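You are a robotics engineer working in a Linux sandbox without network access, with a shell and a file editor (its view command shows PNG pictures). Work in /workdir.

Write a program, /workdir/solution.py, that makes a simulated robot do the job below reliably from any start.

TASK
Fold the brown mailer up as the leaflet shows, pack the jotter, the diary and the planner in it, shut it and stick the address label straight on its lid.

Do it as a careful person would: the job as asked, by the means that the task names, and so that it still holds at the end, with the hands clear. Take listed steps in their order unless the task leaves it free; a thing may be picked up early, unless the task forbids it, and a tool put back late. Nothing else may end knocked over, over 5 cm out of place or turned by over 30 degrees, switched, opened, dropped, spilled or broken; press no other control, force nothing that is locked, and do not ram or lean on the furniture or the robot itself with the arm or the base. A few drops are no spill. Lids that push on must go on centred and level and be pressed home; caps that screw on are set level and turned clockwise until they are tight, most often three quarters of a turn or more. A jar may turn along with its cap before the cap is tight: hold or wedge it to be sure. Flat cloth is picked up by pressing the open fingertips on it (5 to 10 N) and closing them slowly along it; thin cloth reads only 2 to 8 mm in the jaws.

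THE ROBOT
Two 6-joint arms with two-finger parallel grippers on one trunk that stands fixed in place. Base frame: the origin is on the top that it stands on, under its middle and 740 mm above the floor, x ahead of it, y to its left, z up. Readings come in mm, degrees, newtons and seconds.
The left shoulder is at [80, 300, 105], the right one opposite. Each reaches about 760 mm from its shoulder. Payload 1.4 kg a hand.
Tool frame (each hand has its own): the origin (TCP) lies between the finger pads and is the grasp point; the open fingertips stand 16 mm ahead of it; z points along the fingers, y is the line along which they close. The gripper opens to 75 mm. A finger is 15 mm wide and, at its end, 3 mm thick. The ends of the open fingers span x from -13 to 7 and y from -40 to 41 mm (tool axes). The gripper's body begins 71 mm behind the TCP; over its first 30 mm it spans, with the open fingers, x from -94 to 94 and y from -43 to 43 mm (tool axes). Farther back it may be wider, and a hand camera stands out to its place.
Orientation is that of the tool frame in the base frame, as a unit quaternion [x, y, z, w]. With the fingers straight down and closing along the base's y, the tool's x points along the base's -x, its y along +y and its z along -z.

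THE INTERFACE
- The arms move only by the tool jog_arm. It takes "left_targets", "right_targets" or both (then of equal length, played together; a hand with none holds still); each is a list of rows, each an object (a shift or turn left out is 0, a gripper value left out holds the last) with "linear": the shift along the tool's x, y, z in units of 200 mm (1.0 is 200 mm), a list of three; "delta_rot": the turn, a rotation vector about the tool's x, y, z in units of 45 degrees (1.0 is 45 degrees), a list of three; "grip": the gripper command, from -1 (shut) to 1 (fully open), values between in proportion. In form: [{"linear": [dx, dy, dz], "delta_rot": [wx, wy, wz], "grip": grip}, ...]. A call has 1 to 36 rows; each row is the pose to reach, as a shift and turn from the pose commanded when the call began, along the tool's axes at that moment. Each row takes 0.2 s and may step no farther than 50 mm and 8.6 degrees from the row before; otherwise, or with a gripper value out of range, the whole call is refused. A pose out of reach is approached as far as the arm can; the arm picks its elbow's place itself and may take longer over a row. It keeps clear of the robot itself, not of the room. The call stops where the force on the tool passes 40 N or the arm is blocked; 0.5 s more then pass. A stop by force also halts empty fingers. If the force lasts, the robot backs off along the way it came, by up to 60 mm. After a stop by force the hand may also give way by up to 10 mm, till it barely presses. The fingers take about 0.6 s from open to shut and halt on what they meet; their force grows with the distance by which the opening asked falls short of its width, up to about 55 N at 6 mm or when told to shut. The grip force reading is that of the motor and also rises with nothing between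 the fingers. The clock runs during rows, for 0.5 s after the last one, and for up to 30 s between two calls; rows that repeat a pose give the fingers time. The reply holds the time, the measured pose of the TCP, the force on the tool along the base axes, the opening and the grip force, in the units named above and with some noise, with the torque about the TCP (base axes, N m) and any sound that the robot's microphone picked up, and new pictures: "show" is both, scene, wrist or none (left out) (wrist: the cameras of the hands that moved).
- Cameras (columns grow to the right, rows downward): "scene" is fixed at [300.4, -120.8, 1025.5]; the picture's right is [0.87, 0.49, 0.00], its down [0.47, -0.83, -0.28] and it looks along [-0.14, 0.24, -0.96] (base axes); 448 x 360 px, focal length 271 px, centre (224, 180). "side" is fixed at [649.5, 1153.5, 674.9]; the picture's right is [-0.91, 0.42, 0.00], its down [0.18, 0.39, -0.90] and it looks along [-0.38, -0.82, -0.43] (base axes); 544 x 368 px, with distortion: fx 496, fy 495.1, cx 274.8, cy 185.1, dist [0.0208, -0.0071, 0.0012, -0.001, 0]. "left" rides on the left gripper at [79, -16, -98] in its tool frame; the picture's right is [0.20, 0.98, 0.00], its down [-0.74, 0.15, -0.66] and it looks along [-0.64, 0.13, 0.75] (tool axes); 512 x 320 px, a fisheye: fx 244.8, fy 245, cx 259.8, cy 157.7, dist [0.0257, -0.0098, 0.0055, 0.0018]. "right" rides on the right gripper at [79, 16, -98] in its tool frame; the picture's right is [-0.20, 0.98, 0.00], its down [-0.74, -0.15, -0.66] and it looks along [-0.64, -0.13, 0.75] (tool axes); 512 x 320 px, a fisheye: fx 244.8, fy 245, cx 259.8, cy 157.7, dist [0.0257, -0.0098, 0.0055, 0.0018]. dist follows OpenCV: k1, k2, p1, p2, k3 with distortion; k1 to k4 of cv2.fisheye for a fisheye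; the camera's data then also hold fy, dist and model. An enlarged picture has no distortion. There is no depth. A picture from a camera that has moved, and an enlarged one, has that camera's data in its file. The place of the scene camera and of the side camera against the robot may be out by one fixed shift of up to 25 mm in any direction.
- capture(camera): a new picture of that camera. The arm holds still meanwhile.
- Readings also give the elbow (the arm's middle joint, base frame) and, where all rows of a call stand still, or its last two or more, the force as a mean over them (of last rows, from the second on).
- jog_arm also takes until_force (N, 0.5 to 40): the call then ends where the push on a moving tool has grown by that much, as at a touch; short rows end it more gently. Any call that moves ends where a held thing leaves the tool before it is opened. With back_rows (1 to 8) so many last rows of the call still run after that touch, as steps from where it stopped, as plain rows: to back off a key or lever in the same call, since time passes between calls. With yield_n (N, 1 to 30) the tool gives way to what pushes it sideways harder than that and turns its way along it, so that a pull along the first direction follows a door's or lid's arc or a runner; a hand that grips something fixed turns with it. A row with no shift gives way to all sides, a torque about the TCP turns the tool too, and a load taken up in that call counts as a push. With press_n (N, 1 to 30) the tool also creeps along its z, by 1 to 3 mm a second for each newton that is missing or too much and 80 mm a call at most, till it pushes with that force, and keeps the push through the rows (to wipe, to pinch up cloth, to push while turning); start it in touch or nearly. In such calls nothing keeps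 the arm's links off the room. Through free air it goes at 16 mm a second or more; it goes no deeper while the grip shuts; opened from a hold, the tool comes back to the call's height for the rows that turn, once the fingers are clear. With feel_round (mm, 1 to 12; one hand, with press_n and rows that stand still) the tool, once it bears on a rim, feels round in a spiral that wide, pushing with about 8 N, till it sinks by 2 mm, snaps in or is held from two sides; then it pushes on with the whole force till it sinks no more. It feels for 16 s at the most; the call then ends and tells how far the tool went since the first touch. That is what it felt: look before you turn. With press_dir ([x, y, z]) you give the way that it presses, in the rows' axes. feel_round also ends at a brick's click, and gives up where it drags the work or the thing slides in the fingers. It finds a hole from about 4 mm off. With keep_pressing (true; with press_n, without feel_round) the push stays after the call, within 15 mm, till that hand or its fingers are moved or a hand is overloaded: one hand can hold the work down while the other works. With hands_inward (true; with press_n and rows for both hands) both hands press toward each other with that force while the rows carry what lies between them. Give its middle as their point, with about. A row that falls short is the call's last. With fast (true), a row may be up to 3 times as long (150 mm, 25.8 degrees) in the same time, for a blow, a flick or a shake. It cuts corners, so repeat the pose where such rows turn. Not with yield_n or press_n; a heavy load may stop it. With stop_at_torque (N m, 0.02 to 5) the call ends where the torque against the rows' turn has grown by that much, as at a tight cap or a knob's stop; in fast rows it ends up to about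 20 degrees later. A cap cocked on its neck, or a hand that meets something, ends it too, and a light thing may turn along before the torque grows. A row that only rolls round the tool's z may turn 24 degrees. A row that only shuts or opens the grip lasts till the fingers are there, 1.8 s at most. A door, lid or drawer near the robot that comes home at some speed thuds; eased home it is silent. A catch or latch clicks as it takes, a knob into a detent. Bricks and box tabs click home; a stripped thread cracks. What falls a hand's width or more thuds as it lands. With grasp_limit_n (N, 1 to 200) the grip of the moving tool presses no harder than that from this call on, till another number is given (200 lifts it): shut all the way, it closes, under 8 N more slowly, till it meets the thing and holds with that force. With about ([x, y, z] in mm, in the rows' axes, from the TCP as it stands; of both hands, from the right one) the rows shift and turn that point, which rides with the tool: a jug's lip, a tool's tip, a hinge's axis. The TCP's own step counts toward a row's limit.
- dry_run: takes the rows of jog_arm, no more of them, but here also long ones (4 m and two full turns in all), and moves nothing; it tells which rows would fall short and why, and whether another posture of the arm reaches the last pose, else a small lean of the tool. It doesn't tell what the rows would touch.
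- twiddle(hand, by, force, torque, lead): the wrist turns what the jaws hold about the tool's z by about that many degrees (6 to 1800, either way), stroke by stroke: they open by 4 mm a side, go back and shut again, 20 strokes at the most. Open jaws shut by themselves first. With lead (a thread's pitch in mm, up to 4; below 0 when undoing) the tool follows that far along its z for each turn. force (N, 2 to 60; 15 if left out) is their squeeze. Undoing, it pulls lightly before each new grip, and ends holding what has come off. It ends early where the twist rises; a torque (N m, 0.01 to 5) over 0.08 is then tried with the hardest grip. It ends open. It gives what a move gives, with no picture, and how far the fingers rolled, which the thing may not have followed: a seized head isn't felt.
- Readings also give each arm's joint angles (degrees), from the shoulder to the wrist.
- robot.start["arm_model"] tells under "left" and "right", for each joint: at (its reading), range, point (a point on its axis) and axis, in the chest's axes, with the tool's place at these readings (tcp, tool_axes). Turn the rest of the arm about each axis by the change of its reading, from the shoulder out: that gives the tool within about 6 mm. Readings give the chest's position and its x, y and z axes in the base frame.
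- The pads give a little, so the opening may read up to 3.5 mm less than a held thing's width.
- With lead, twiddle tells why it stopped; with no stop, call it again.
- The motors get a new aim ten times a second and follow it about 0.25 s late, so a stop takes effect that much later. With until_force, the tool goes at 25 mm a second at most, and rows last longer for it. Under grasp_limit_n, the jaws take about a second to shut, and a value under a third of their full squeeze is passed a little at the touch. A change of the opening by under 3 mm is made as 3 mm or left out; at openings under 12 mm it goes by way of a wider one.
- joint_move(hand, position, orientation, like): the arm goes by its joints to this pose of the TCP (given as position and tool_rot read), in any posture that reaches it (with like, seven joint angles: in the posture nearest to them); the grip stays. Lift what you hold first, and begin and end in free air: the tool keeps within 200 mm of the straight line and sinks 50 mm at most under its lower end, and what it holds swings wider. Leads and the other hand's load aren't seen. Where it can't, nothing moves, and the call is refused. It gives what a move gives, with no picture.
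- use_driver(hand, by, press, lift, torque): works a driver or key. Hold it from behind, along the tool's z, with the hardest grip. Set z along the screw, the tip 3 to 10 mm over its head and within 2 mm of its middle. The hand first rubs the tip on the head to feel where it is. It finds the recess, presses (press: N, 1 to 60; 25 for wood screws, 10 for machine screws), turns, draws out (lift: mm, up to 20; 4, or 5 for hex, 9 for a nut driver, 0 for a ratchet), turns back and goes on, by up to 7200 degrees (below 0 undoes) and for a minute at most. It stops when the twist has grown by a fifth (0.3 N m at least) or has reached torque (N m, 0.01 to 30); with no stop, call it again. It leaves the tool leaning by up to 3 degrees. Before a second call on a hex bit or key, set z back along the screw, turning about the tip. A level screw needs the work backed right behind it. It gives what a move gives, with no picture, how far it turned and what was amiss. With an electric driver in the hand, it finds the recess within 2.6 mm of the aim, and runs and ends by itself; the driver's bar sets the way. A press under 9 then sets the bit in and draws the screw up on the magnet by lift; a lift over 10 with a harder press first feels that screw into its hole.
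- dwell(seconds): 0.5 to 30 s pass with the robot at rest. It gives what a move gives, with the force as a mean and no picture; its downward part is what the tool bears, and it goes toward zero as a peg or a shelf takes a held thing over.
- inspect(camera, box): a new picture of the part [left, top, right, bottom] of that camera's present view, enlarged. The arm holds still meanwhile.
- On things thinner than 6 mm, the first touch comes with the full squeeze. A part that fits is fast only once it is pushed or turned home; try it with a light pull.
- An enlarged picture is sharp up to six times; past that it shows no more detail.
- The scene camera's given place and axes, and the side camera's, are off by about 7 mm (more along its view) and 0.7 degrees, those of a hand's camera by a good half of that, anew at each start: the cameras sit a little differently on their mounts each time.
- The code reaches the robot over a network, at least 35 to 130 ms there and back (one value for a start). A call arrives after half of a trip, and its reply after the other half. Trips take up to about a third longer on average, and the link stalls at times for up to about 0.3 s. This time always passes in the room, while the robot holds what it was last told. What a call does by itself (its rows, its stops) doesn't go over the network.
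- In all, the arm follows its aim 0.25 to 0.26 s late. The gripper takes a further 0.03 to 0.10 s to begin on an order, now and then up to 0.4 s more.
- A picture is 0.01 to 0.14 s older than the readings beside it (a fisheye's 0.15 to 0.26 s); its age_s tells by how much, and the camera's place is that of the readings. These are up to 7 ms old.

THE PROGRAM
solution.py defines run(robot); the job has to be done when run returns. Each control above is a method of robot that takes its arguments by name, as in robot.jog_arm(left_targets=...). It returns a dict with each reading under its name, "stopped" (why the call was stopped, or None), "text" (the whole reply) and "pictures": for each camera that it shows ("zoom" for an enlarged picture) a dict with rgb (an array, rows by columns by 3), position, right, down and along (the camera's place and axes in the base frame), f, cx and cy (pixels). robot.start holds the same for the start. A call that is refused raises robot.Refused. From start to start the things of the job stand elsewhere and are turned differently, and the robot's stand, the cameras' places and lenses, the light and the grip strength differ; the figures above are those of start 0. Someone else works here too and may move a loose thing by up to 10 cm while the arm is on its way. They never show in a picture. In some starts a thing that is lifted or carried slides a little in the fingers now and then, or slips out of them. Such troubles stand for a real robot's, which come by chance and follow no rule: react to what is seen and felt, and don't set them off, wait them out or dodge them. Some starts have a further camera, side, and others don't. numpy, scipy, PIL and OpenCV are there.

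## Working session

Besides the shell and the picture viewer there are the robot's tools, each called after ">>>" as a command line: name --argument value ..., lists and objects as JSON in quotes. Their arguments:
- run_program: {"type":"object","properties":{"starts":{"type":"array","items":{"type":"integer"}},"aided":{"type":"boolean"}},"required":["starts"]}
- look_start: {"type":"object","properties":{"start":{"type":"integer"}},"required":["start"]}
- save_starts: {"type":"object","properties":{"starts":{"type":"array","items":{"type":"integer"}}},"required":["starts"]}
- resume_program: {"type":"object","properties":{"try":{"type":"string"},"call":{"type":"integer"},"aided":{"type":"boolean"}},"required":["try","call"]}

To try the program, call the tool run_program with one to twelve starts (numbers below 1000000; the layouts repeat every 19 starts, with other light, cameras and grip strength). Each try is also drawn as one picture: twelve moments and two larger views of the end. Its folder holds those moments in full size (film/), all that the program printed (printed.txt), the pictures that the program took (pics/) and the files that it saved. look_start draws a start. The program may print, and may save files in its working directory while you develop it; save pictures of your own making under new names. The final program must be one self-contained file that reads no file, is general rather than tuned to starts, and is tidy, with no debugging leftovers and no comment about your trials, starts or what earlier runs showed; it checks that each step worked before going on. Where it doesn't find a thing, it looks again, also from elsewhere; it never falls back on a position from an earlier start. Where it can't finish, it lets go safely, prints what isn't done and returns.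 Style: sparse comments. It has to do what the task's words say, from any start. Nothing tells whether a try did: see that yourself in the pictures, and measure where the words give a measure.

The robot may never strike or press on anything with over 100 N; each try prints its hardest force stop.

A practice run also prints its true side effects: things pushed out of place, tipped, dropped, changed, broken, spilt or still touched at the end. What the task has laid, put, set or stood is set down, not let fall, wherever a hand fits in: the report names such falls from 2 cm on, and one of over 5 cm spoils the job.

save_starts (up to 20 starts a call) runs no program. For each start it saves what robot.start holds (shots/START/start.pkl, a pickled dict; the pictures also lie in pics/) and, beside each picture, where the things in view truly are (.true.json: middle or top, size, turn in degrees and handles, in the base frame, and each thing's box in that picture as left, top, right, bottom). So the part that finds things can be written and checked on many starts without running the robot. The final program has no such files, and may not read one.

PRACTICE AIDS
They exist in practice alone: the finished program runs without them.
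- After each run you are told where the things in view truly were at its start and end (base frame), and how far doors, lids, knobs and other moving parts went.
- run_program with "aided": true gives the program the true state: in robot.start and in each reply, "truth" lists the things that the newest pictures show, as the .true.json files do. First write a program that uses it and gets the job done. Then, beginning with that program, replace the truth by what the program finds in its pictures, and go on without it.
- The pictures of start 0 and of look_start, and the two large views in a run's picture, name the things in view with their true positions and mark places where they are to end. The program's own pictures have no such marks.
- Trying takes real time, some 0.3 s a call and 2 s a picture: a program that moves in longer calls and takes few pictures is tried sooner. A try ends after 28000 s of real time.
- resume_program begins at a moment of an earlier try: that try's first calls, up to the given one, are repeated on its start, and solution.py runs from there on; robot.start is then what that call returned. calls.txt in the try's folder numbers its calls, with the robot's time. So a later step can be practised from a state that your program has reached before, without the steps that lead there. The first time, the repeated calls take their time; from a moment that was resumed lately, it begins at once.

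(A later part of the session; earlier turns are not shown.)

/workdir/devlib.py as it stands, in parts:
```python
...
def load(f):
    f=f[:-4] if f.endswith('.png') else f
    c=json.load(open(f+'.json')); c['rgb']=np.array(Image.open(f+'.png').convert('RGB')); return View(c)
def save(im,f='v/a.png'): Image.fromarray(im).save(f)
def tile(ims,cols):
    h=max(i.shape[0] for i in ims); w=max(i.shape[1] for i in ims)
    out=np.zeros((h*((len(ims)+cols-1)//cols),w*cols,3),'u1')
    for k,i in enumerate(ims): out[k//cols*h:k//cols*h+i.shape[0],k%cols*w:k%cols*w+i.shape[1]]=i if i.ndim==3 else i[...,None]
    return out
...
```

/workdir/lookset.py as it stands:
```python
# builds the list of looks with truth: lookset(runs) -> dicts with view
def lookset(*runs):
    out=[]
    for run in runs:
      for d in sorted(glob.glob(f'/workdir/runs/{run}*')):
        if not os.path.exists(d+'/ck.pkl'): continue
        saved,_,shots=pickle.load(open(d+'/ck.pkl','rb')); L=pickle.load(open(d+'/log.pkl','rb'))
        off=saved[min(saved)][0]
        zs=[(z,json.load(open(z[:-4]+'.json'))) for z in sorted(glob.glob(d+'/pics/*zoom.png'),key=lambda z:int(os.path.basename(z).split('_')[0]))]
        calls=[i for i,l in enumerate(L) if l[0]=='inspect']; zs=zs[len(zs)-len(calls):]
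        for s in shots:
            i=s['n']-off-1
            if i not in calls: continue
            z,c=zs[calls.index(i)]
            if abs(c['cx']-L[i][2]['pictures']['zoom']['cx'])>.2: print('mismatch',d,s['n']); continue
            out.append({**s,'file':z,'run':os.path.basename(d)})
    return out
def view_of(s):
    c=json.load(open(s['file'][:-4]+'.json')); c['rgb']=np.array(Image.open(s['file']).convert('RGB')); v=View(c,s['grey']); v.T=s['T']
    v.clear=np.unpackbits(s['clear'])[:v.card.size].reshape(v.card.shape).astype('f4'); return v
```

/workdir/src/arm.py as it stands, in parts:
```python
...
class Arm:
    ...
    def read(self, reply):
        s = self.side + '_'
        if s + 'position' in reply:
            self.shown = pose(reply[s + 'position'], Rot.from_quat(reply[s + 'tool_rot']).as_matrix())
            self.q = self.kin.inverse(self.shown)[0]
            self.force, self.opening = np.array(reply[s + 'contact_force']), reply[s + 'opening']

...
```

>>> run_program --starts '[0,8,12,1,4,7]' --aided true

```text
start 0: the program ran to its end; ended at 1330 s after 449 calls; force stops 0; side effects: none; picture: runs/075_start0/film.png
truly, at the start (base frame, mm): brown mailer middle [207.0, 160.0, 2.0], turned 93.0 degrees; jotter middle [252.0, -154.0, 8.0], turned 119.0 degrees; brown mailer inside top [203.0, 160.0, 3.0], turned 93.0 degrees; diary middle [135.0, -105.0, 8.0], turned 88.0 degrees; planner middle [26.0, -101.0, 8.0], turned 79.0 degrees; address label middle [49.0, 506.0, 75.0], turned 91.0 degrees; brown mailer right front ear middle [290.0, 286.0, 2.0], turned to -0.0 degrees (shut 90.0, open 0.0); brown mailer front wall middle [298.0, 165.0, 2.0], turned to 0.0 degrees (shut 90.0, open 0.0); spare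 roller middle [208.0, -300.0, 17.0], turned 90.0 degrees; brown mailer right outer wall middle [200.0, 291.0, 2.0], turned to -0.0 degrees (shut 90.0, open 0.0); brown mailer right wall top middle [198.0, 327.0, 2.0], turned to 0.0 degrees (shut 90.0, open 0.0); brown mailer right inner wall middle [196.0, 362.0, 2.0], turned to 0.0 degrees (shut 90.0, open 0.0); rubber roller middle [148.0, -450.0, 145.0], turned 90.0 degrees; steel collar middle [148.0, -450.0, 167.0], turned 90.0 degrees; brown mailer left front ear middle [304.0, 44.0, 2.0], turned to -0.0 degrees (shut 90.0, open 0.0); spindle nut middle [148.0, -450.0, 191.0], turned 90.0 degrees
truly, at the end (base frame, mm): brown mailer middle [228.0, 92.0, 2.0], turned 150.0 degrees; jotter middle [229.0, 97.0, 11.0], turned 64.0 degrees; brown mailer inside top [226.0, 89.0, 3.0], turned 150.0 degrees; diary middle [232.0, 96.0, 26.0], turned 61.0 degrees; planner middle [235.0, 94.0, 42.0], turned 62.0 degrees; address label middle [49.0, 506.0, 75.0], turned 91.0 degrees; spare roller middle [208.0, -300.0, 17.0], turned 90.0 degrees; spindle nut middle [148.0, -450.0, 191.0], turned 90.0 degrees; brown mailer left back ear middle [294.0, 17.0, 32.0], turned to 89.5 degrees (shut 90.0, open 0.0); steel collar middle [148.0, -450.0, 167.0], turned 90.0 degrees; brown mailer left wall top middle [310.0, 45.0, 67.0], turned to 82.0 degrees (shut 90.0, open 0.0); rubber roller middle [148.0, -450.0, 145.0], turned 90.0 degrees; brown mailer left outer wall middle [313.0, 43.0, 34.0], turned to 89.6 degrees (shut 90.0, open 0.0); worn roller middle [148.0, -450.0, 99.0], turned 90.0 degrees; brown mailer left inner wall middle [307.0, 47.0, 35.0], turned to 97.3 degrees (shut 90.0, open 0.0); brown mailer left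 lid wing middle [298.0, 51.0, 41.0], turned to 103.1 degrees (shut 90.0, open 0.0)
truly, parts that move: brown mailer right front ear turns from 90 (shut) to 0 (open) degrees: -0 at the start, -36.8 to 162.2 on the way, 89.5 at the end; brown mailer front wall turns from 90 (shut) to 0 (open) degrees: 0 at the start, 0 to 150.4 on the way, 89.4 at the end; brown mailer right outer wall turns from 90 (shut) to 0 (open) degrees: -0 at the start, -0 to 90.6 on the way, 89.6 at the end; brown mailer right wall top turns from 90 (shut) to 0 (open) degrees: 0 at the start, 0 to 84.7 on the way, 84.5 at the end; brown mailer right inner wall turns from 90 (shut) to 0 (open) degrees: 0 at the start, 0 to 101.3 on the way, 94.8 at the end; brown mailer left front ear turns from 90 (shut) to 0 (open) degrees: -0 at the start, -36.8 to 162.6 on the way, 89.5 at the end; brown mailer left inner wall turns from 90 (shut) to 0 (open) degrees: 0 at the start, 0 to 110.6 on the way, 97.3 at the end; brown mailer left wall top turns from 90 (shut) to 0 (open) degrees: 0 at the start, 0 to 83.1 on the way, 82 at the end
EXC

start 8: the program ran to its end; ended at 1380 s after 497 calls; force stops 0; side effects: none; picture: runs/075_start8/film.png
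truly, at the start (base frame, mm): brown mailer middle [193.0, 184.0, 2.0], turned 98.0 degrees; jotter middle [260.0, -97.0, 8.0], turned 101.0 degrees; brown mailer inside top [189.0, 184.0, 3.0], turned 98.0 degrees; diary middle [144.0, -147.0, 8.0], turned 116.0 degrees; planner middle [15.0, -160.0, 8.0], turned 57.0 degrees; address label middle [156.0, 511.0, 75.0], turned 91.0 degrees; brown mailer right front ear middle [265.0, 317.0, 2.0], turned to -0.0 degrees (shut 90.0, open 0.0); brown mailer front wall middle [283.0, 197.0, 2.0], turned to 0.0 degrees (shut 90.0, open 0.0); spare roller middle [208.0, -300.0, 17.0], turned 90.0 degrees; brown mailer right outer wall middle [175.0, 314.0, 2.0], turned to -0.0 degrees (shut 90.0, open 0.0); brown mailer right wall top middle [170.0, 350.0, 2.0], turned to 0.0 degrees (shut 90.0, open 0.0); brown mailer left front ear middle [299.0, 77.0, 2.0], turned to -0.0 degrees (shut 90.0, open 0.0); brown mailer right inner wall middle [165.0, 385.0, 2.0], turned to 0.0 degrees (shut 90.0, open 0.0); nylon spacer middle [148.0, -450.0, 122.0], turned 90.0 degrees; worn roller middle [148.0, -450.0, 99.0], turned 90.0 degrees; nylon spacer middle [148.0, -450.0, 76.0], turned 90.0 degrees
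truly, at the end (base frame, mm): brown mailer middle [230.0, 91.0, 2.0], turned 147.0 degrees; jotter middle [231.0, 95.0, 11.0], turned 63.0 degrees; brown mailer inside top [227.0, 88.0, 3.0], turned 147.0 degrees; diary middle [237.0, 90.0, 26.0], turned 58.0 degrees; planner middle [235.0, 91.0, 42.0], turned -122.0 degrees; address label middle [156.0, 511.0, 75.0], turned 91.0 degrees; spare roller middle [208.0, -300.0, 17.0], turned 90.0 degrees; brown mailer left wall top middle [309.0, 39.0, 67.0], turned to 81.3 degrees (shut 90.0, open 0.0); brown mailer left back ear middle [292.0, 12.0, 32.0], turned to 89.5 degrees (shut 90.0, open 0.0); label feeder middle [113.0, 511.0, 38.0], turned 91.0 degrees; nylon spacer middle [148.0, -450.0, 122.0], turned 90.0 degrees; brown mailer left outer wall middle [312.0, 37.0, 34.0], turned to 89.6 degrees (shut 90.0, open 0.0); worn roller middle [148.0, -450.0, 99.0], turned 90.0 degrees; brown mailer left inner wall middle [306.0, 41.0, 36.0], turned to 98.0 degrees (shut 90.0, open 0.0); nylon spacer middle [148.0, -450.0, 76.0], turned 90.0 degrees; brown mailer left lid wing middle [297.0, 46.0, 41.0], turned to 103.0 degrees (shut 90.0, open 0.0)
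truly, parts that move: brown mailer right front ear turns from 90 (shut) to 0 (open) degrees: -0 at the start, -35.2 to 163.8 on the way, 89.6 at the end; brown mailer front wall turns from 90 (shut) to 0 (open) degrees: 0 at the start, 0 to 150 on the way, 89.6 at the end; brown mailer right outer wall turns from 90 (shut) to 0 (open) degrees: -0 at the start, -0 to 90.6 on the way, 89.7 at the end; brown mailer right wall top turns from 90 (shut) to 0 (open) degrees: 0 at the start, 0 to 80.3 on the way, 80.3 at the end; brown mailer left front ear turns from 90 (shut) to 0 (open) degrees: -0 at the start, -35.2 to 166.7 on the way, 89.5 at the end; brown mailer right inner wall turns from 90 (shut) to 0 (open) degrees: 0 at the start, 0 to 110.9 on the way, 98.9 at the end; brown mailer left inner wall turns from 90 (shut) to 0 (open) degrees: 0 at the start, 0 to 108.4 on the way, 98 at the end; brown mailer left wall top turns from 90 (shut) to 0 (open) degrees: 0 at the start, -0.1 to 82.5 on the way, 81.3 at the end
EXC

start 12: the program ran to its end; ended at 1290 s after 455 calls; force stops 0; side effects: none; picture: runs/075_start12/film.png
truly, at the start (base frame, mm): brown mailer middle [265.0, 202.0, 2.0], turned 98.0 degrees; jotter middle [298.0, -125.0, 8.0], turned 80.0 degrees; brown mailer inside top [261.0, 202.0, 3.0], turned 98.0 degrees; diary middle [114.0, -23.0, 8.0], turned 87.0 degrees; planner middle [146.0, -182.0, 8.0], turned 92.0 degrees; address label middle [141.0, 469.0, 75.0], turned 60.0 degrees; brown mailer right front ear middle [337.0, 335.0, 2.0], turned to -0.0 degrees (shut 90.0, open 0.0); brown mailer front wall middle [355.0, 215.0, 2.0], turned to 0.0 degrees (shut 90.0, open 0.0); spare roller middle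 [258.0, -300.0, 17.0], turned 90.0 degrees; brown mailer right outer wall middle [246.0, 332.0, 2.0], turned to -0.0 degrees (shut 90.0, open 0.0); brown mailer right wall top middle [241.0, 368.0, 2.0], turned to 0.0 degrees (shut 90.0, open 0.0); brown mailer right inner wall middle [236.0, 402.0, 2.0], turned to 0.0 degrees (shut 90.0, open 0.0); brown mailer left front ear middle [371.0, 95.0, 2.0], turned to -0.0 degrees (shut 90.0, open 0.0); rubber roller middle [198.0, -450.0, 145.0], turned 90.0 degrees; worn roller middle [198.0, -450.0, 99.0], turned 90.0 degrees; steel collar middle [198.0, -450.0, 167.0], turned 90.0 degrees
truly, at the end (base frame, mm): brown mailer middle [239.0, 111.0, 2.0], turned 139.0 degrees; jotter middle [244.0, 115.0, 11.0], turned 54.0 degrees; brown mailer inside top [237.0, 108.0, 3.0], turned 139.0 degrees; diary middle [239.0, 117.0, 26.0], turned 51.0 degrees; planner middle [243.0, 112.0, 42.0], turned 49.0 degrees; address label middle [141.0, 469.0, 75.0], turned 60.0 degrees; spare roller middle [258.0, -300.0, 17.0], turned 90.0 degrees; steel collar middle [198.0, -450.0, 167.0], turned 90.0 degrees; rubber roller middle [198.0, -450.0, 145.0], turned 90.0 degrees; worn roller middle [198.0, -450.0, 99.0], turned 90.0 degrees; rubber roller middle [198.0, -450.0, 53.0], turned 90.0 degrees; brown mailer left wall top middle [311.0, 48.0, 67.0], turned to 84.1 degrees (shut 90.0, open 0.0); label feeder middle [104.0, 491.0, 38.0], turned 60.0 degrees; brown mailer left back ear middle [290.0, 24.0, 32.0], turned to 89.5 degrees (shut 90.0, open 0.0); brown mailer left outer wall middle [314.0, 46.0, 34.0], turned to 89.6 degrees (shut 90.0, open 0.0); brown mailer left inner wall middle [309.0, 51.0, 35.0], turned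 to 95.3 degrees (shut 90.0, open 0.0)
truly, parts that move: brown mailer right front ear turns from 90 (shut) to 0 (open) degrees: -0 at the start, -31.7 to 161.9 on the way, 89.5 at the end; brown mailer front wall turns from 90 (shut) to 0 (open) degrees: 0 at the start, 0 to 149.2 on the way, 89.3 at the end; brown mailer right outer wall turns from 90 (shut) to 0 (open) degrees: -0 at the start, -0 to 90.6 on the way, 89.6 at the end; brown mailer right wall top turns from 90 (shut) to 0 (open) degrees: 0 at the start, 0 to 82.7 on the way, 82.7 at the end; brown mailer right inner wall turns from 90 (shut) to 0 (open) degrees: 0 at the start, 0 to 104.4 on the way, 96.6 at the end; brown mailer left front ear turns from 90 (shut) to 0 (open) degrees: -0 at the start, -31.7 to 165.7 on the way, 89.5 at the end; brown mailer left inner wall turns from 90 (shut) to 0 (open) degrees: 0 at the start, 0 to 106.5 on the way, 95.3 at the end; brown mailer left outer wall turns from 90 (shut) to 0 (open) degrees: -0 at the start, -0.2 to 91 on the way, 89.6 at the end
EXC

start 1: the program ran to its end; ended at 325 s after 138 calls; force stops 0; side effects: order front is still touched; picture: runs/075_start1/film.png
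truly, at the start (base frame, mm): brown mailer middle [240.0, 153.0, 2.0], turned 84.0 degrees; jotter middle [303.0, -129.0, 8.0], turned 105.0 degrees; brown mailer inside top [236.0, 154.0, 3.0], turned 84.0 degrees; diary middle [193.0, -196.0, 8.0], turned 93.0 degrees; planner middle [83.0, -112.0, 8.0], turned 106.0 degrees; address label middle [217.0, 475.0, 75.0], turned 107.0 degrees; brown mailer right front ear middle [341.0, 265.0, 2.0], turned to -0.0 degrees (shut 90.0, open 0.0); spare roller middle [258.0, -350.0, 17.0], turned 90.0 degrees; brown mailer right wall top middle [256.0, 319.0, 2.0], turned to 0.0 degrees (shut 90.0, open 0.0); brown mailer right outer wall middle [253.0, 284.0, 2.0], turned to -0.0 degrees (shut 90.0, open 0.0); brown mailer right inner wall middle [259.0, 354.0, 2.0], turned to 0.0 degrees (shut 90.0, open 0.0); brown mailer front wall middle [331.0, 144.0, 2.0], turned to 0.0 degrees (shut 90.0, open 0.0); brown mailer right back ear middle [162.0, 283.0, 2.0], turned to 0.0 degrees (shut 90.0, open 0.0); nylon spacer middle [198.0, -500.0, 122.0], turned 90.0 degrees; rubber roller middle [198.0, -500.0, 145.0], turned 90.0 degrees; worn roller middle [198.0, -500.0, 99.0], turned 90.0 degrees
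truly, at the end (base frame, mm): brown mailer middle [356.0, 145.0, 69.0], turned 90.0 degrees; jotter middle [348.0, -233.0, 8.0], turned -179.0 degrees; brown mailer inside top [352.0, 145.0, 70.0], turned 90.0 degrees; diary middle [348.0, -330.0, 8.0], turned 1.0 degrees; planner middle [347.0, -420.0, 8.0], turned 0.0 degrees; address label middle [217.0, 475.0, 75.0], turned 107.0 degrees; brown mailer left back ear middle [268.0, 25.0, 95.0], turned to -1.3 degrees (shut 90.0, open 0.0); brown mailer front wall middle [414.0, 159.0, 107.0], turned to 81.5 degrees (shut 90.0, open 0.0); brown mailer right front ear middle [419.0, 272.0, 68.0], turned to -13.4 degrees (shut 90.0, open 0.0); brown mailer left lid wing middle [176.0, 31.0, 84.0], turned to 1.2 degrees (shut 90.0, open 0.0); brown mailer left outer wall middle [357.0, 21.0, 111.0], turned to 0.0 degrees (shut 90.0, open 0.0); brown mailer left wall top middle [357.0, -13.0, 122.0], turned to 0.2 degrees (shut 90.0, open 0.0); brown mailer right outer wall middle [354.0, 270.0, 29.0], turned to 4.4 degrees (shut 90.0, open 0.0); brown mailer left inner wall middle [358.0, -46.0, 134.0], turned to 0.0 degrees (shut 90.0, open 0.0); brown mailer back wall middle [265.0, 140.0, 57.0], turned to 1.1 degrees (shut 90.0, open 0.0); brown mailer right wall top middle [354.0, 305.0, 20.0], turned to 2.3 degrees (shut 90.0, open 0.0)
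truly, parts that move: brown mailer right front ear turns from 90 (shut) to 0 (open) degrees: -0 at the start, -27.8 to -0 on the way, -13.4 at the end; brown mailer right wall top turns from 90 (shut) to 0 (open) degrees: 0 at the start, 0 to 2.4 on the way, 2.3 at the end; brown mailer right outer wall turns from 90 (shut) to 0 (open) degrees: -0 at the start, -0.1 to 4.9 on the way, 4.4 at the end; brown mailer right inner wall turns from 90 (shut) to 0 (open) degrees: 0 at the start, 0 to 1.5 on the way, 1.5 at the end; brown mailer front wall turns from 90 (shut) to 0 (open) degrees: 0 at the start, 0 to 148.4 on the way, 81.5 at the end; brown mailer right back ear turns from 90 (shut) to 0 (open) degrees: 0 at the start, 0 to 0.5 on the way, 0.5 at the end; brown mailer left inner wall turns from 90 (shut) to 0 (open) degrees: 0 at the start, 0 to 0 on the way, 0 at the end; brown mailer left front ear turns from 90 (shut) to 0 (open) degrees: -0 at the start, -27.8 to -0 on the way, -13.4 at the end
EXC

start 4: the program ran to its end; ended at 149 s after 75 calls; force stops 0; side effects: none; picture: runs/075_start4/film.png
truly, at the start (base frame, mm): brown mailer middle [182.0, 125.0, 2.0], turned 100.0 degrees; jotter middle [239.0, -173.0, 8.0], turned 91.0 degrees; brown mailer inside top [178.0, 124.0, 3.0], turned 100.0 degrees; diary middle [135.0, -195.0, 8.0], turned 86.0 degrees; planner middle [5.0, -100.0, 8.0], turned 99.0 degrees; address label middle [235.0, 454.0, 75.0], turned 83.0 degrees; brown mailer right front ear middle [249.0, 260.0, 2.0], turned to -0.0 degrees (shut 90.0, open 0.0); spare roller middle [208.0, -350.0, 17.0], turned 90.0 degrees; brown mailer front wall middle [271.0, 141.0, 2.0], turned to 0.0 degrees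 (shut 90.0, open 0.0); brown mailer right outer wall middle [158.0, 254.0, 2.0], turned to -0.0 degrees (shut 90.0, open 0.0); brown mailer right wall top middle [152.0, 289.0, 2.0], turned to 0.0 degrees (shut 90.0, open 0.0); label feeder middle [192.0, 460.0, 38.0], turned 83.0 degrees; brown mailer left inner wall middle [217.0, -74.0, 2.0], turned to 0.0 degrees (shut 90.0, open 0.0); brown mailer left front ear middle [292.0, 21.0, 2.0], turned to -0.0 degrees (shut 90.0, open 0.0); nylon spacer middle [148.0, -500.0, 122.0], turned 90.0 degrees; rubber roller middle [148.0, -500.0, 145.0], turned 90.0 degrees
truly, at the end (base frame, mm): brown mailer middle [182.0, 125.0, 2.0], turned 100.0 degrees; jotter middle [299.0, -238.0, 8.0], turned -1.0 degrees; brown mailer inside top [178.0, 124.0, 3.0], turned 100.0 degrees; diary middle [102.0, -267.0, 8.0], turned 87.0 degrees; planner middle [5.0, -100.0, 8.0], turned 99.0 degrees; address label middle [235.0, 454.0, 75.0], turned 83.0 degrees; brown mailer left inner wall middle [217.0, -74.0, 2.0], turned to 0.0 degrees (shut 90.0, open 0.0); spare roller middle [208.0, -350.0, 17.0], turned 90.0 degrees; brown mailer left wall top middle [211.0, -40.0, 2.0], turned to 0.0 degrees (shut 90.0, open 0.0); brown mailer left back ear middle [114.0, -11.0, 2.0], turned to 0.0 degrees (shut 90.0, open 0.0); brown mailer left outer wall middle [205.0, -4.0, 2.0], turned to -0.0 degrees (shut 90.0, open 0.0); brown mailer left lid wing middle [22.0, -17.0, 2.0], turned to 0.0 degrees (shut 90.0, open 0.0); brown mailer left front ear middle [292.0, 21.0, 2.0], turned to -0.0 degrees (shut 90.0, open 0.0); worn roller middle [148.0, -500.0, 99.0], turned 90.0 degrees; rubber roller middle [148.0, -500.0, 53.0], turned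 90.0 degrees; nylon spacer middle [148.0, -500.0, 122.0], turned 90.0 degrees
truly, parts that move: brown mailer right front ear turns from 90 (shut) to 0 (open) degrees: -0 at the start, -0 to -0 on the way, -0 at the end; brown mailer front wall turns from 90 (shut) to 0 (open) degrees: 0 at the start, 0 to 0 on the way, 0 at the end; brown mailer right outer wall turns from 90 (shut) to 0 (open) degrees: -0 at the start, -0 to -0 on the way, -0 at the end; brown mailer right wall top turns from 90 (shut) to 0 (open) degrees: 0 at the start, 0 to 0 on the way, 0 at the end; brown mailer left inner wall turns from 90 (shut) to 0 (open) degrees: 0 at the start, 0 to 0 on the way, 0 at the end; brown mailer left front ear turns from 90 (shut) to 0 (open) degrees: -0 at the start, -0 to -0 on the way, -0 at the end; brown mailer left outer wall turns from 90 (shut) to 0 (open) degrees: -0 at the start, -0 to -0 on the way, -0 at the end; brown mailer left wall top turns from 90 (shut) to 0 (open) degrees: 0 at the start, 0 to 0 on the way, 0 at the end
EXC

start 7: the program ran to its end; ended at 1268 s after 455 calls; force stops 1, the hardest at 61 N; side effects: none; picture: runs/075_start7/film.png
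truly, at the start (base frame, mm): brown mailer middle [288.0, 221.0, 2.0], turned 89.0 degrees; jotter middle [296.0, -102.0, 8.0], turned 99.0 degrees; brown mailer inside top [284.0, 221.0, 3.0], turned 89.0 degrees; diary middle [126.0, 10.0, 8.0], turned 69.0 degrees; planner middle [162.0, -106.0, 8.0], turned 127.0 degrees; address label middle [135.0, 531.0, 75.0], turned 84.0 degrees; brown mailer right front ear middle [379.0, 341.0, 2.0], turned to -0.0 degrees (shut 90.0, open 0.0); brown mailer front wall middle [379.0, 219.0, 2.0], turned to -0.0 degrees (shut 90.0, open 0.0); brown mailer right outer wall middle [289.0, 352.0, 2.0], turned to -0.0 degrees (shut 90.0, open 0.0); brown mailer right wall top middle [290.0, 388.0, 2.0], turned to 0.0 degrees (shut 90.0, open 0.0); spare roller middle [258.0, -300.0, 17.0], turned 90.0 degrees; brown mailer right inner wall middle [291.0, 423.0, 2.0], turned to 0.0 degrees (shut 90.0, open 0.0); brown mailer left front ear middle [376.0, 98.0, 2.0], turned to -0.0 degrees (shut 90.0, open 0.0); brown mailer right back ear middle [199.0, 343.0, 2.0], turned to 0.0 degrees (shut 90.0, open 0.0); brown mailer back wall middle [196.0, 222.0, 2.0], turned to -0.0 degrees (shut 90.0, open 0.0); nylon spacer middle [198.0, -450.0, 122.0], turned 90.0 degrees
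truly, at the end (base frame, mm): brown mailer middle [262.0, 129.0, 2.0], turned 124.0 degrees; jotter middle [269.0, 133.0, 11.0], turned 37.0 degrees; brown mailer inside top [258.0, 127.0, 3.0], turned 124.0 degrees; diary middle [266.0, 135.0, 26.0], turned 32.0 degrees; planner middle [266.0, 136.0, 42.0], turned 34.0 degrees; address label middle [268.0, 127.0, 76.0], turned -54.0 degrees; spare roller middle [285.0, -316.0, 17.0], turned 71.0 degrees; spindle nut middle [198.0, -450.0, 191.0], turned 90.0 degrees; bronze bush middle [198.0, -450.0, 178.0], turned 90.0 degrees; steel collar middle [198.0, -450.0, 167.0], turned 90.0 degrees; rubber roller middle [198.0, -450.0, 145.0], turned 90.0 degrees; nylon spacer middle [198.0, -450.0, 122.0], turned 90.0 degrees; worn roller middle [198.0, -450.0, 99.0], turned 90.0 degrees; rubber roller middle [198.0, -450.0, 53.0], turned 90.0 degrees; brown mailer left wall top middle [315.0, 51.0, 67.0], turned to 80.6 degrees (shut 90.0, open 0.0); brown mailer left outer wall middle [317.0, 48.0, 34.0], turned to 89.6 degrees (shut 90.0, open 0.0)
truly, parts that move: brown mailer right front ear turns from 90 (shut) to 0 (open) degrees: -0 at the start, -30.8 to 162.8 on the way, 89.5 at the end; brown mailer front wall turns from 90 (shut) to 0 (open) degrees: -0 at the start, -0 to 149 on the way, 89.2 at the end; brown mailer right outer wall turns from 90 (shut) to 0 (open) degrees: -0 at the start, -0 to 90.6 on the way, 89.6 at the end; brown mailer right wall top turns from 90 (shut) to 0 (open) degrees: 0 at the start, 0 to 95 on the way, 94.9 at the end; brown mailer right inner wall turns from 90 (shut) to 0 (open) degrees: 0 at the start, 0 to 110.1 on the way, 84.4 at the end; brown mailer left front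 ear turns from 90 (shut) to 0 (open) degrees: -0 at the start, -30.8 to 164.7 on the way, 89.5 at the end; brown mailer right back ear turns from 90 (shut) to 0 (open) degrees: 0 at the start, -14.4 to 166.1 on the way, 89.5 at the end; brown mailer back wall turns from 90 (shut) to 0 (open) degrees: -0 at the start, -3.6 to 148.4 on the way, 91.2 at the end
EXC
```

```bash
cd /workdir; for d in runs/075*; do echo "== $d"; grep "stage" $d/log.txt | sed -n '1p;$p' | tr '\n' ' '; echo; tail -5 $d/log.txt | grep -v "^ *\^" | cut -c1-200 | tail -4; done
```

```text
== runs/075_start0
[0] #### stage 0 survey 19:33:29 [425] #### stage 28 pick_label 19:50:09 
  File "solution.py", line 1707, in pick_label
    raise Trouble('the label is not to be found under the hand')
<run_path>.Trouble: the label is not to be found under the hand
 19:50:39
== runs/075_start1
[0] #### stage 0 survey 19:33:53 [129] #### stage 5 raise_back 19:37:02 
  File "solution.py", line 1340, in raise_back
    raise Trouble('the back ear is not between the fingers')
<run_path>.Trouble: the back ear is not between the fingers
 19:37:29
== runs/075_start12
[0] #### stage 0 survey 19:33:29 [431] #### stage 28 pick_label 19:50:12 
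  File "solution.py", line 1707, in pick_label
    raise Trouble('the label is not to be found under the hand')
<run_path>.Trouble: the label is not to be found under the hand
 19:50:39
== runs/075_start4
[0] #### stage 0 survey 19:33:29 [45] #### stage 1 clear_table 19:34:31 
  File "solution.py", line 778, in travel
    raise Trouble(f'no free way for the {self.side} arm')
<run_path>.Trouble: no free way for the right arm
 19:34:54
== runs/075_start7
[0] #### stage 0 survey 19:33:29 [454] #### stage 30 press_label 19:50:23 
  File "solution.py", line 761, in travel
    raise Trouble(f'out of reach for the {self.side} arm')
<run_path>.Trouble: out of reach for the right arm
 19:50:24
== runs/075_start8
[0] #### stage 0 survey 19:33:53 [473] #### stage 28 pick_label 19:51:48 
  File "solution.py", line 1707, in pick_label
    raise Trouble('the label is not to be found under the hand')
<run_path>.Trouble: the label is not to be found under the hand
 19:52:09
```

```bash
cd /workdir
cat > lg.sh <<'E'
#!/bin/bash
# lg.sh run [from-stage] [to-stage]; A=x shows all calls
cd /workdir; for d in $(ls -d runs/${1}*); do echo $d; sed -n "/stage ${2:-[0-9]*} /,/stage ${3:-999} /p" $d/log.txt | grep -v "^\[[0-9]*\] [${A:-lr}] " | grep -v "^ *\^\|^  File\|^    " | sed -E "s/look [0-9]+ was.* is /look /; s/[fb]e\+=-[0-9]+ //g; s/(fe|be|o)[+-]=(89|90) ?//g; s/(t|i)[+-]=(8[0-3]|9[6-9]) //g; s/hand out of re//; s/the arm would meet/MEET/; s/([0-9]\.[0-9][0-9])[0-9]+/\1/g; s/ t-?0,-?0//g; s/#+ //" | grep -v "${X:-ZZZ}" | cut -c1-${W:-170} | head -${N:-70}; done
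E
./lg.sh 075_start0 26; ./lg.sh 075_start8 26 | grep label;  ./lg.sh 075_start12 26 | grep "label\|lid"; A=x ./lg.sh 075_start1/ 5; A=x ./lg.sh 075_start4 1 | tail -22
```

```text
runs/075_start0
[397] stage 26 shut 19:49:12
[398] look (292,151,0) 24 f=89 b=91 t+=84 w-=104 | m6 err (-1,-1,-0) -1 
[402] in place 7.51 7.52 0.5
[405] ! 1204.2 [291, 155, 153] e [-29, -19, 61] 21 F [-1, 2, 3] o 41.5 {'stopped': 'stopped in row 6 (left hand): the held thing left the tool; the commanded pose is now 
[413] look (281,144,0) 23 f=89 t+=84 | m5 err (-0,1,-0) -0 
[417] lid 92.3
[417] stage 27 turn_box 19:49:59
[419] label 0.84 (113,200,0) 16
[420] look (281,144,0) 23 f=89 t+=84 | m5 err (-0,1,-0) -0 
[420] turn 33 12.8 -67.9
[425] look (228,98,0) 61 f=89 b=91 l=91 t+=84 i+=95 tk=89 w+=103 | m5 err (-0,0,-0) -0 
[425] turn 0 20.0 20.0
[425] stage 28 pick_label 19:50:09
[428] label close 0.02 False
[432] label 0.84 (118,202,0) 17
[434] label close 0.02 False
[437] label 0.84 (114,202,0) 18
[440] label close 0.02 False
[444] label 0.85 (117,200,0) 16
[446] label close 0.02 False
[449] label 0.84 (115,201,0) 16
[449] Traceback (most recent call last):
<run_path>.Trouble: the label is not to be found under the hand
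 19:50:39
[467] label 0.53 (-5,58,0) 48
[473] stage 28 pick_label 19:51:48
[477] label close 0.03 False
[481] label 0.55 (-5,56,0) 48
[483] label close 0.04 False
[486] label 0.56 (-7,58,0) 47
[488] label close 0.04 False
[491] label 0.56 (-7,55,0) 47
[494] label close 0.03 False
[497] label 0.56 (-8,56,0) 47
<run_path>.Trouble: the label is not to be found under the hand
[423] lid 91.5
[425] label 0.64 (-121,-28,0) 72
[431] stage 28 pick_label 19:50:12
[434] label close 0.22 False
[437] label 0.68 (-115,-23,0) 66
[439] label close 0.17 False
[442] label 0.67 (-117,-24,0) 66
[445] label close 0.18 False
[448] label 0.68 (-119,-28,0) 66
[452] label close 0.16 False
[455] label 0.67 (-117,-25,0) 66
<run_path>.Trouble: the label is not to be found under the hand
runs/075_start1/calls.txt
runs/075_start1/ck.pkl
runs/075_start1/film
runs/075_start1/film.png
runs/075_start1/log.pkl
runs/075_start1/log.txt
runs/075_start1/pics
runs/075_start1/printed.txt
runs/075_start1/solution.py
[57] r 123.5 [301, -225, 20] e [1, -1, 1] 0 F [0, 0, 4] o 53.1 
[58] r 125.3 [301, -225, 20] e [1, -1, 1] 0 F [-1, 0, 1] o 60.0 
[59] r 126.5 [300, -226, 64] e [0, -2, 0] 0 F [0, 0, -1] o 60.0 
[60] r 127.3 [301, -226, 65] e [1, -2, 1] 0 F [0, 0, 1] o 75.0 
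[61] r 131.9 [152, -186, 79] e [0, 2, 0] 1 F [2, -1, 1] o 75.0 
[62] sight diary 0.83 [-69.5, 29.5] (4,0,0) -2
[63] r 133.8 [152, -187, 79] e [-1, 1, 0] 0 F [0, -1, 0] o 14.0 
[64] ! 135.6 [134, -244, 69] e [9, 14, 5] 1 F [1, 1, 1] o 14.0 {'right ': "row 6 (row 6: MEET the robot's body; short by 4.0 mm and 0.0 degrees)"}
[65] ! 136.3 [134, -244, 69] e [9, 13, 5] 1 F [1, 2, 1] o 14.0 {'right ': "row 1 (row 1: MEET the robot's body; short by 15.0 mm and 1.0 degrees)"}
[66] ! 137.1 [134, -244, 69] e [9, 13, 5] 1 F [0, 2, 0] o 14.0 {'right ': "row 1 (row 1: MEET the robot's body; short by 18.0 mm and 1.0 degrees)"}
[67] r 138.8 [150, -188, 79] e [-2, -1, 0] 0 F [-1, -1, 0] o 14.0 
[68] ! 140.6 [133, -243, 69] e [8, 14, 5] 1 F [0, 2, 1] o 14.0 {'right ': "row 6 (row 6: MEET the robot's body; short by 6.0 mm and 0.0 degrees)"}
[69] ! 141.4 [132, -244, 68] e [8, 14, 4] 1 F [0, 1, 0] o 14.0 {'right ': "row 1 (row 1: MEET the robot's body; short by 15.0 mm and 1.0 degrees)"}
[70] ! 142.2 [132, -244, 68] e [8, 14, 4] 1 F [1, 2, -1] o 14.0 {'right ': "row 1 (row 1: MEET the robot's body; short by 15.0 mm and 1.0 degrees)"}
[71] r 143.9 [150, -188, 80] e [0, 0, 1] 0 F [0, -1, 0] o 14.0 
[72] ! 145.7 [133, -243, 69] e [9, 14, 5] 1 F [0, 1, 0] o 14.0 {'right ': "row 6 (row 6: MEET the robot's body; short by 6.0 mm and 0.0 degrees)"}
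[73] ! 146.4 [133, -243, 69] e [8, 14, 5] 1 F [0, 2, 2] o 14.0 {'right ': "row 1 (row 1: MEET the robot's body; short by 15.0 mm and 1.0 degrees)"}
[74] ! 147.2 [133, -243, 69] e [8, 14, 5] 1 F [1, 2, 1] o 14.0 {'right ': "row 1 (row 1: MEET the robot's body; short by 17.0 mm and 1.0 degrees)"}
[75] r 149.0 [149, -190, 80] e [-2, -2, 0] 0 F [0, -2, -1] o 14.0 
[75] ine 1134, in sight_book
<run_path>.Trouble: no free way for the right arm
 19:34:54sed: can't read runs/075_start1/calls.txt/log.txt: Not a directory
sed: can't read runs/075_start1/ck.pkl/log.txt: Not a directory
sed: can't read runs/075_start1/film/log.txt: No such file or directory
sed: can't read runs/075_start1/film.png/log.txt: Not a directory
sed: can't read runs/075_start1/log.pkl/log.txt: Not a directory
sed: can't read runs/075_start1/log.txt/log.txt: Not a directory
sed: can't read runs/075_start1/pics/log.txt: No such file or directory
sed: can't read runs/075_start1/printed.txt/log.txt: Not a directory
sed: can't read runs/075_start1/solution.py/log.txt: Not a directory
```

```bash
cd /workdir && N=200 X="in place" ./lg.sh 075_start7 1
```

```text
runs/075_start7
[41] stage 1 clear_table 19:34:28
[42] find jotter 0.68 (1,-2,0) 0
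[43] find diary 0.73 (2,-0,0) 0
[44] find planner 0.72 (2,-4,0) 0
[47] sight jotter 0.81 [0.0, 0.0] (1,-2,0) 0
[57] sight planner 0.81 [0.0, 2.5] (2,-2,0) 0
[61] ! 129.7 [274, -267, 66] e [-73, 149, 2] 54 F [0, 0, -2] o 0.0 {'stopped': 'stopped in row 19 (right hand): the held thing left the tool; the commanded pose is now th
[64] find planner 0.71 (7,-0,0) 0
[67] sight planner 0.74 [-4.0, -1.5] (3,-2,0) 0
[69] ! 137.0 [251, -240, 40] e [-16, 3, 21] 4 F [0, 1, -3] o 74.9 {'stopped': 'stopped in row 5 (right hand): the force on the tool passed its limit at 61 N (the reading'
[72] find planner 0.52 (1,23,0) 103
[74] sight planner 0.79 [-22.3, 5.2] (1,-0,0) -179
[85] sight diary 0.85 [-1.5, 1.5] (1,1,0) 0
[93] stage 2 rest 19:35:18
[93] stage 3 raise_front 19:35:18
[94] look (284,230,0) 0  | m7 err (-0,0,-0) -0 
[103] look (233,248,0) -20  | m8 err (-0,0,-0) -0 
[108] look (300,196,0) -22  | m9 err (0,0,-0) -0 
[113] look (340,160,0) -24  | m9 err (-0,1,-0) -0 
[126] look (339,164,0) -24 f=65 | m4 err (-0,0,-0) -0 
[126] stage 4 set_front 19:36:13
[135] stage 5 raise_back 19:36:52
[137] look (351,150,71) -0 t-20,-7 f=84 fe-=-15 o+=4 | m4 err (1,0,9) -0 t1,-1 
[154] look (281,120,0) -12 t0,-1 f=87 fe-=-11 | m5 err (-0,1,-1) -0 t-0,1 
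[154] stage 6 hold_for[-1] 19:38:10
[161] stage 7 fold_ear[-1, 'back'] 19:38:19
[162] look (273,145,0) 4 f=86 fe-=-11 b=82 l=-6 | m4 err (0,1,-0) -0 
[169] stage 8 fold_ear[-1, 'front'] 19:38:57
[170] look (273,145,0) 5 f=86 fe-=-11 b=70 l=-6 be-=99 | m4 err (0,0,-0) -0 
[176] stage 9 raise_flap[-1] 19:39:33
[183] look (275,142,0) 5 f=86 b=70 o-=48 | m3 err (0,1,-0) 0 
[183] stage 10 right_back[-1] 19:39:51
[185] look (275,143,1) 5 f=86 b=70 o-=48 | m3 err (-0,1,-1) 0 
[192] look (269,153,0) -34 f=86 fe-=99 b=86 l=-4 | m8 err (-0,1,-0) -0 
[196] stage 11 roll_side[-1] 19:40:19
[197] look (269,155,0) -35 f=91 fe-=99 b=85 l=-4 | m8 err (-1,0,-0) -0 
[205] ! 568.3 [223, 72, 27] e [-2, 2, 7] 1 F [0, -1, 16] o 9.1 {'heard': 'click, click'}
[211] look (269,156,0) -35 f=91 b=88 l=-4 | m10 err (-0,0,-0) -0 
[211] stage 12 hold_for[1] 19:41:02
[220] stage 13 fold_ear[1, 'back'] 19:41:18
[221] look (272,159,1) 168 t-0,1 f=90 b=88 l=-5 | m7 err (0,-0,-1) -0 t0,-1 l=5
[228] stage 14 fold_ear[1, 'front'] 19:41:51
[229] look (272,159,1) 168 t0,1 f=90 b=89 l=-5 | m7 err (0,-2,-1) -0 t-0,-1 b=-5 l=5
[235] stage 15 raise_flap[1] 19:42:22
[242] look (275,163,0) -176 f=89 b=89 o+=46 | m7 err (-0,-2,-0) 0 b=-5
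[242] stage 16 right_back[1] 19:42:46
[244] look (274,144,1) 169 t0,1 f=89 b=89 l=-5 o+=46 | m7 err (-0,-2,-1) -1 t-0,-1 l=9
[250] look (272,144,0) 168 f=90 b=91 l=-5 o+=45 | m7 err (-0,-1,-0) -0 b=-6 l=10
[254] stage 17 roll_side[1] 19:43:02
[255] look (270,143,1) 167 t0,1 f=90 b=91 l=-5 o+=45 | m6 err (0,-1,-1) -0 t-0,-1 
[262] ! 740.8 [238, 54, 29] e [2, -1, 9] 1 F [-1, -2, 17] o 9.4 {'heard': 'click, click'}
[268] look (270,144,0) 168 f=90 b=91 l=-5 | m7 err (-0,-1,-0) 0 
[268] stage 18 set_for_packing 19:43:38
[278] stage 19 pack['jotter', 0] 19:43:53
[279] look (270,81,0) -155 b=91 l=-5 | m5 err (-1,-1,-0) -0 
[282] sight jotter 0.79 [5.5, 2.5] (-1,-3,0) -179
[292] packed jotter 0.81 (1,-2,0) 178
[292] stage 20 pack['diary', 1] 19:44:09
[294] look (272,81,0) -158 b=90 l=-8 | m5 err (-1,-1,-0) -0 
[297] sight diary 0.76 [-2.5, -5.5] (-0,-3,0) -1
[308] packed diary 0.51 (2,7,0) 174
[308] stage 21 pack['planner', 2] 19:44:31
[311] look (272,81,0) -158 b=90 l=-7 | m6 err (-1,-1,-0) 0 
[314] sight planner 0.73 [0.0, -17.0] (1,-3,0) -2
[324] packed planner 0.72 (0,2,0) -2
[324] stage 22 fold_tuck 19:44:53
[327] look (273,81,0) -159 b=90 l=-7 | m6 err (-1,-1,-0) 0 
[337] look (272,147,0) 152 f=89 b=90 l=-7 | m9 err (1,-1,-0) 0 
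[346] stage 23 fold_wing[1] 19:45:51
[351] look (273,147,0) 151 f=89 b=91 l=-4 tk=77 | m8 err (-1,-1,-0) -0 
[361] look (279,140,0) 136 f=89 b=91 | m13 err (-5,-1,-0) 0 
[370] stage 24 fold_wing[-1] 19:47:02
[377] look (279,145,2) 8 t2,-0 f=90 b=91 | m17 err (0,1,-2) 1 t-2,0 
[387] stage 25 set_for_closing 19:48:16
[393] stage 26 shut 19:48:30
[394] look (286,154,1) 24 f=89 | m5 err (1,0,-1) -0 
[401] ! 1133.4 [316, 175, 105] e [1, -4, 13] 11 F [-2, 0, 2] o 38.6 {'stopped': 'stopped in row 19 (left hand): the held thing left the tool; the commanded pose is now th
[409] look (275,147,0) 24 t-0,-2 f=88 b=86 l=86 w+=-20 | m7 err (1,0,-1) -0 t0,2 
[414] lid 81.5
[414] stage 27 turn_box 19:49:18
[418] label 0.96 (1,1,0) 0
[419] look (275,147,0) 24 f=89 b=91 l=80 t+=95 i+=84 tk=98 w+=-20 w-=103 | m8 err (2,-1,-0) -0 
[419] turn 6 13.9 7.0
[424] look (259,138,0) 34 f=89 b=91 l=80 t+=95 i+=84 tk=98 w+=-20 | m5 err (1,-1,-0) -0 
[424] turn -9 10.5 6.2
[424] stage 28 pick_label 19:49:28
[428] label close 0.55 (-2,8,0) 1
[434] stage 29 lay_label 19:49:38
[435] look (259,138,0) 34 f=89 b=91 l=80 t+=95 i+=84 w+=-20 | m8 err (1,-1,-0) -0 
[440] held label 0.82 (1,-2,0) -1
[454] stage 30 press_label 19:50:23
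[455] look (259,138,0) 35 | m8 err (1,-0,-0) -0 
[455] Traceback (most recent call last):
<run_path>.Trouble: out of reach for the right arm
 19:50:24
```

```bash
cd /workdir && cat > pics.py <<'E'
def pics(run,kind='zoom'):
    """log index -> picture file"""
    d=sorted(glob.glob(f'/workdir/runs/{run}'))[-1]; saved,_,shots=pickle.load(open(d+'/ck.pkl','rb')); L=pickle.load(open(d+'/log.pkl','rb')); off=saved[min(saved)][0]
    fs=sorted([f for f in glob.glob(d+'/pics/*.png') if not os.path.basename(f).startswith('000')],key=lambda z:int(os.path.basename(z).split('_')[0]))
    calls=[i for i,l in enumerate(L) if l[0] in('inspect','capture')]
    return {i+off:f for i,f in zip(calls,fs[len(fs)-len(calls):])}
def near(P,n): return P[min(P,key=lambda k:(abs(k-n),k))]
def img(f): return np.array(Image.open(f).convert('RGB'))
E
cat pics.py lookset.py >> devlib.py; python3 - <<'E'
exec(open('/workdir/devlib.py').read())
ims=[]
for r,ns in (('075_start0',(418,419)),('075_start8',(466,467)),('075_start12',(424,425)),('075_start7',(64,67,361,377,394,413))):
    P=pics(r); ims+=[cv2.resize(img(near(P,n)),(448,340)) for n in ns]
save(tile(ims,4))
E
```

```text
(no output)
```

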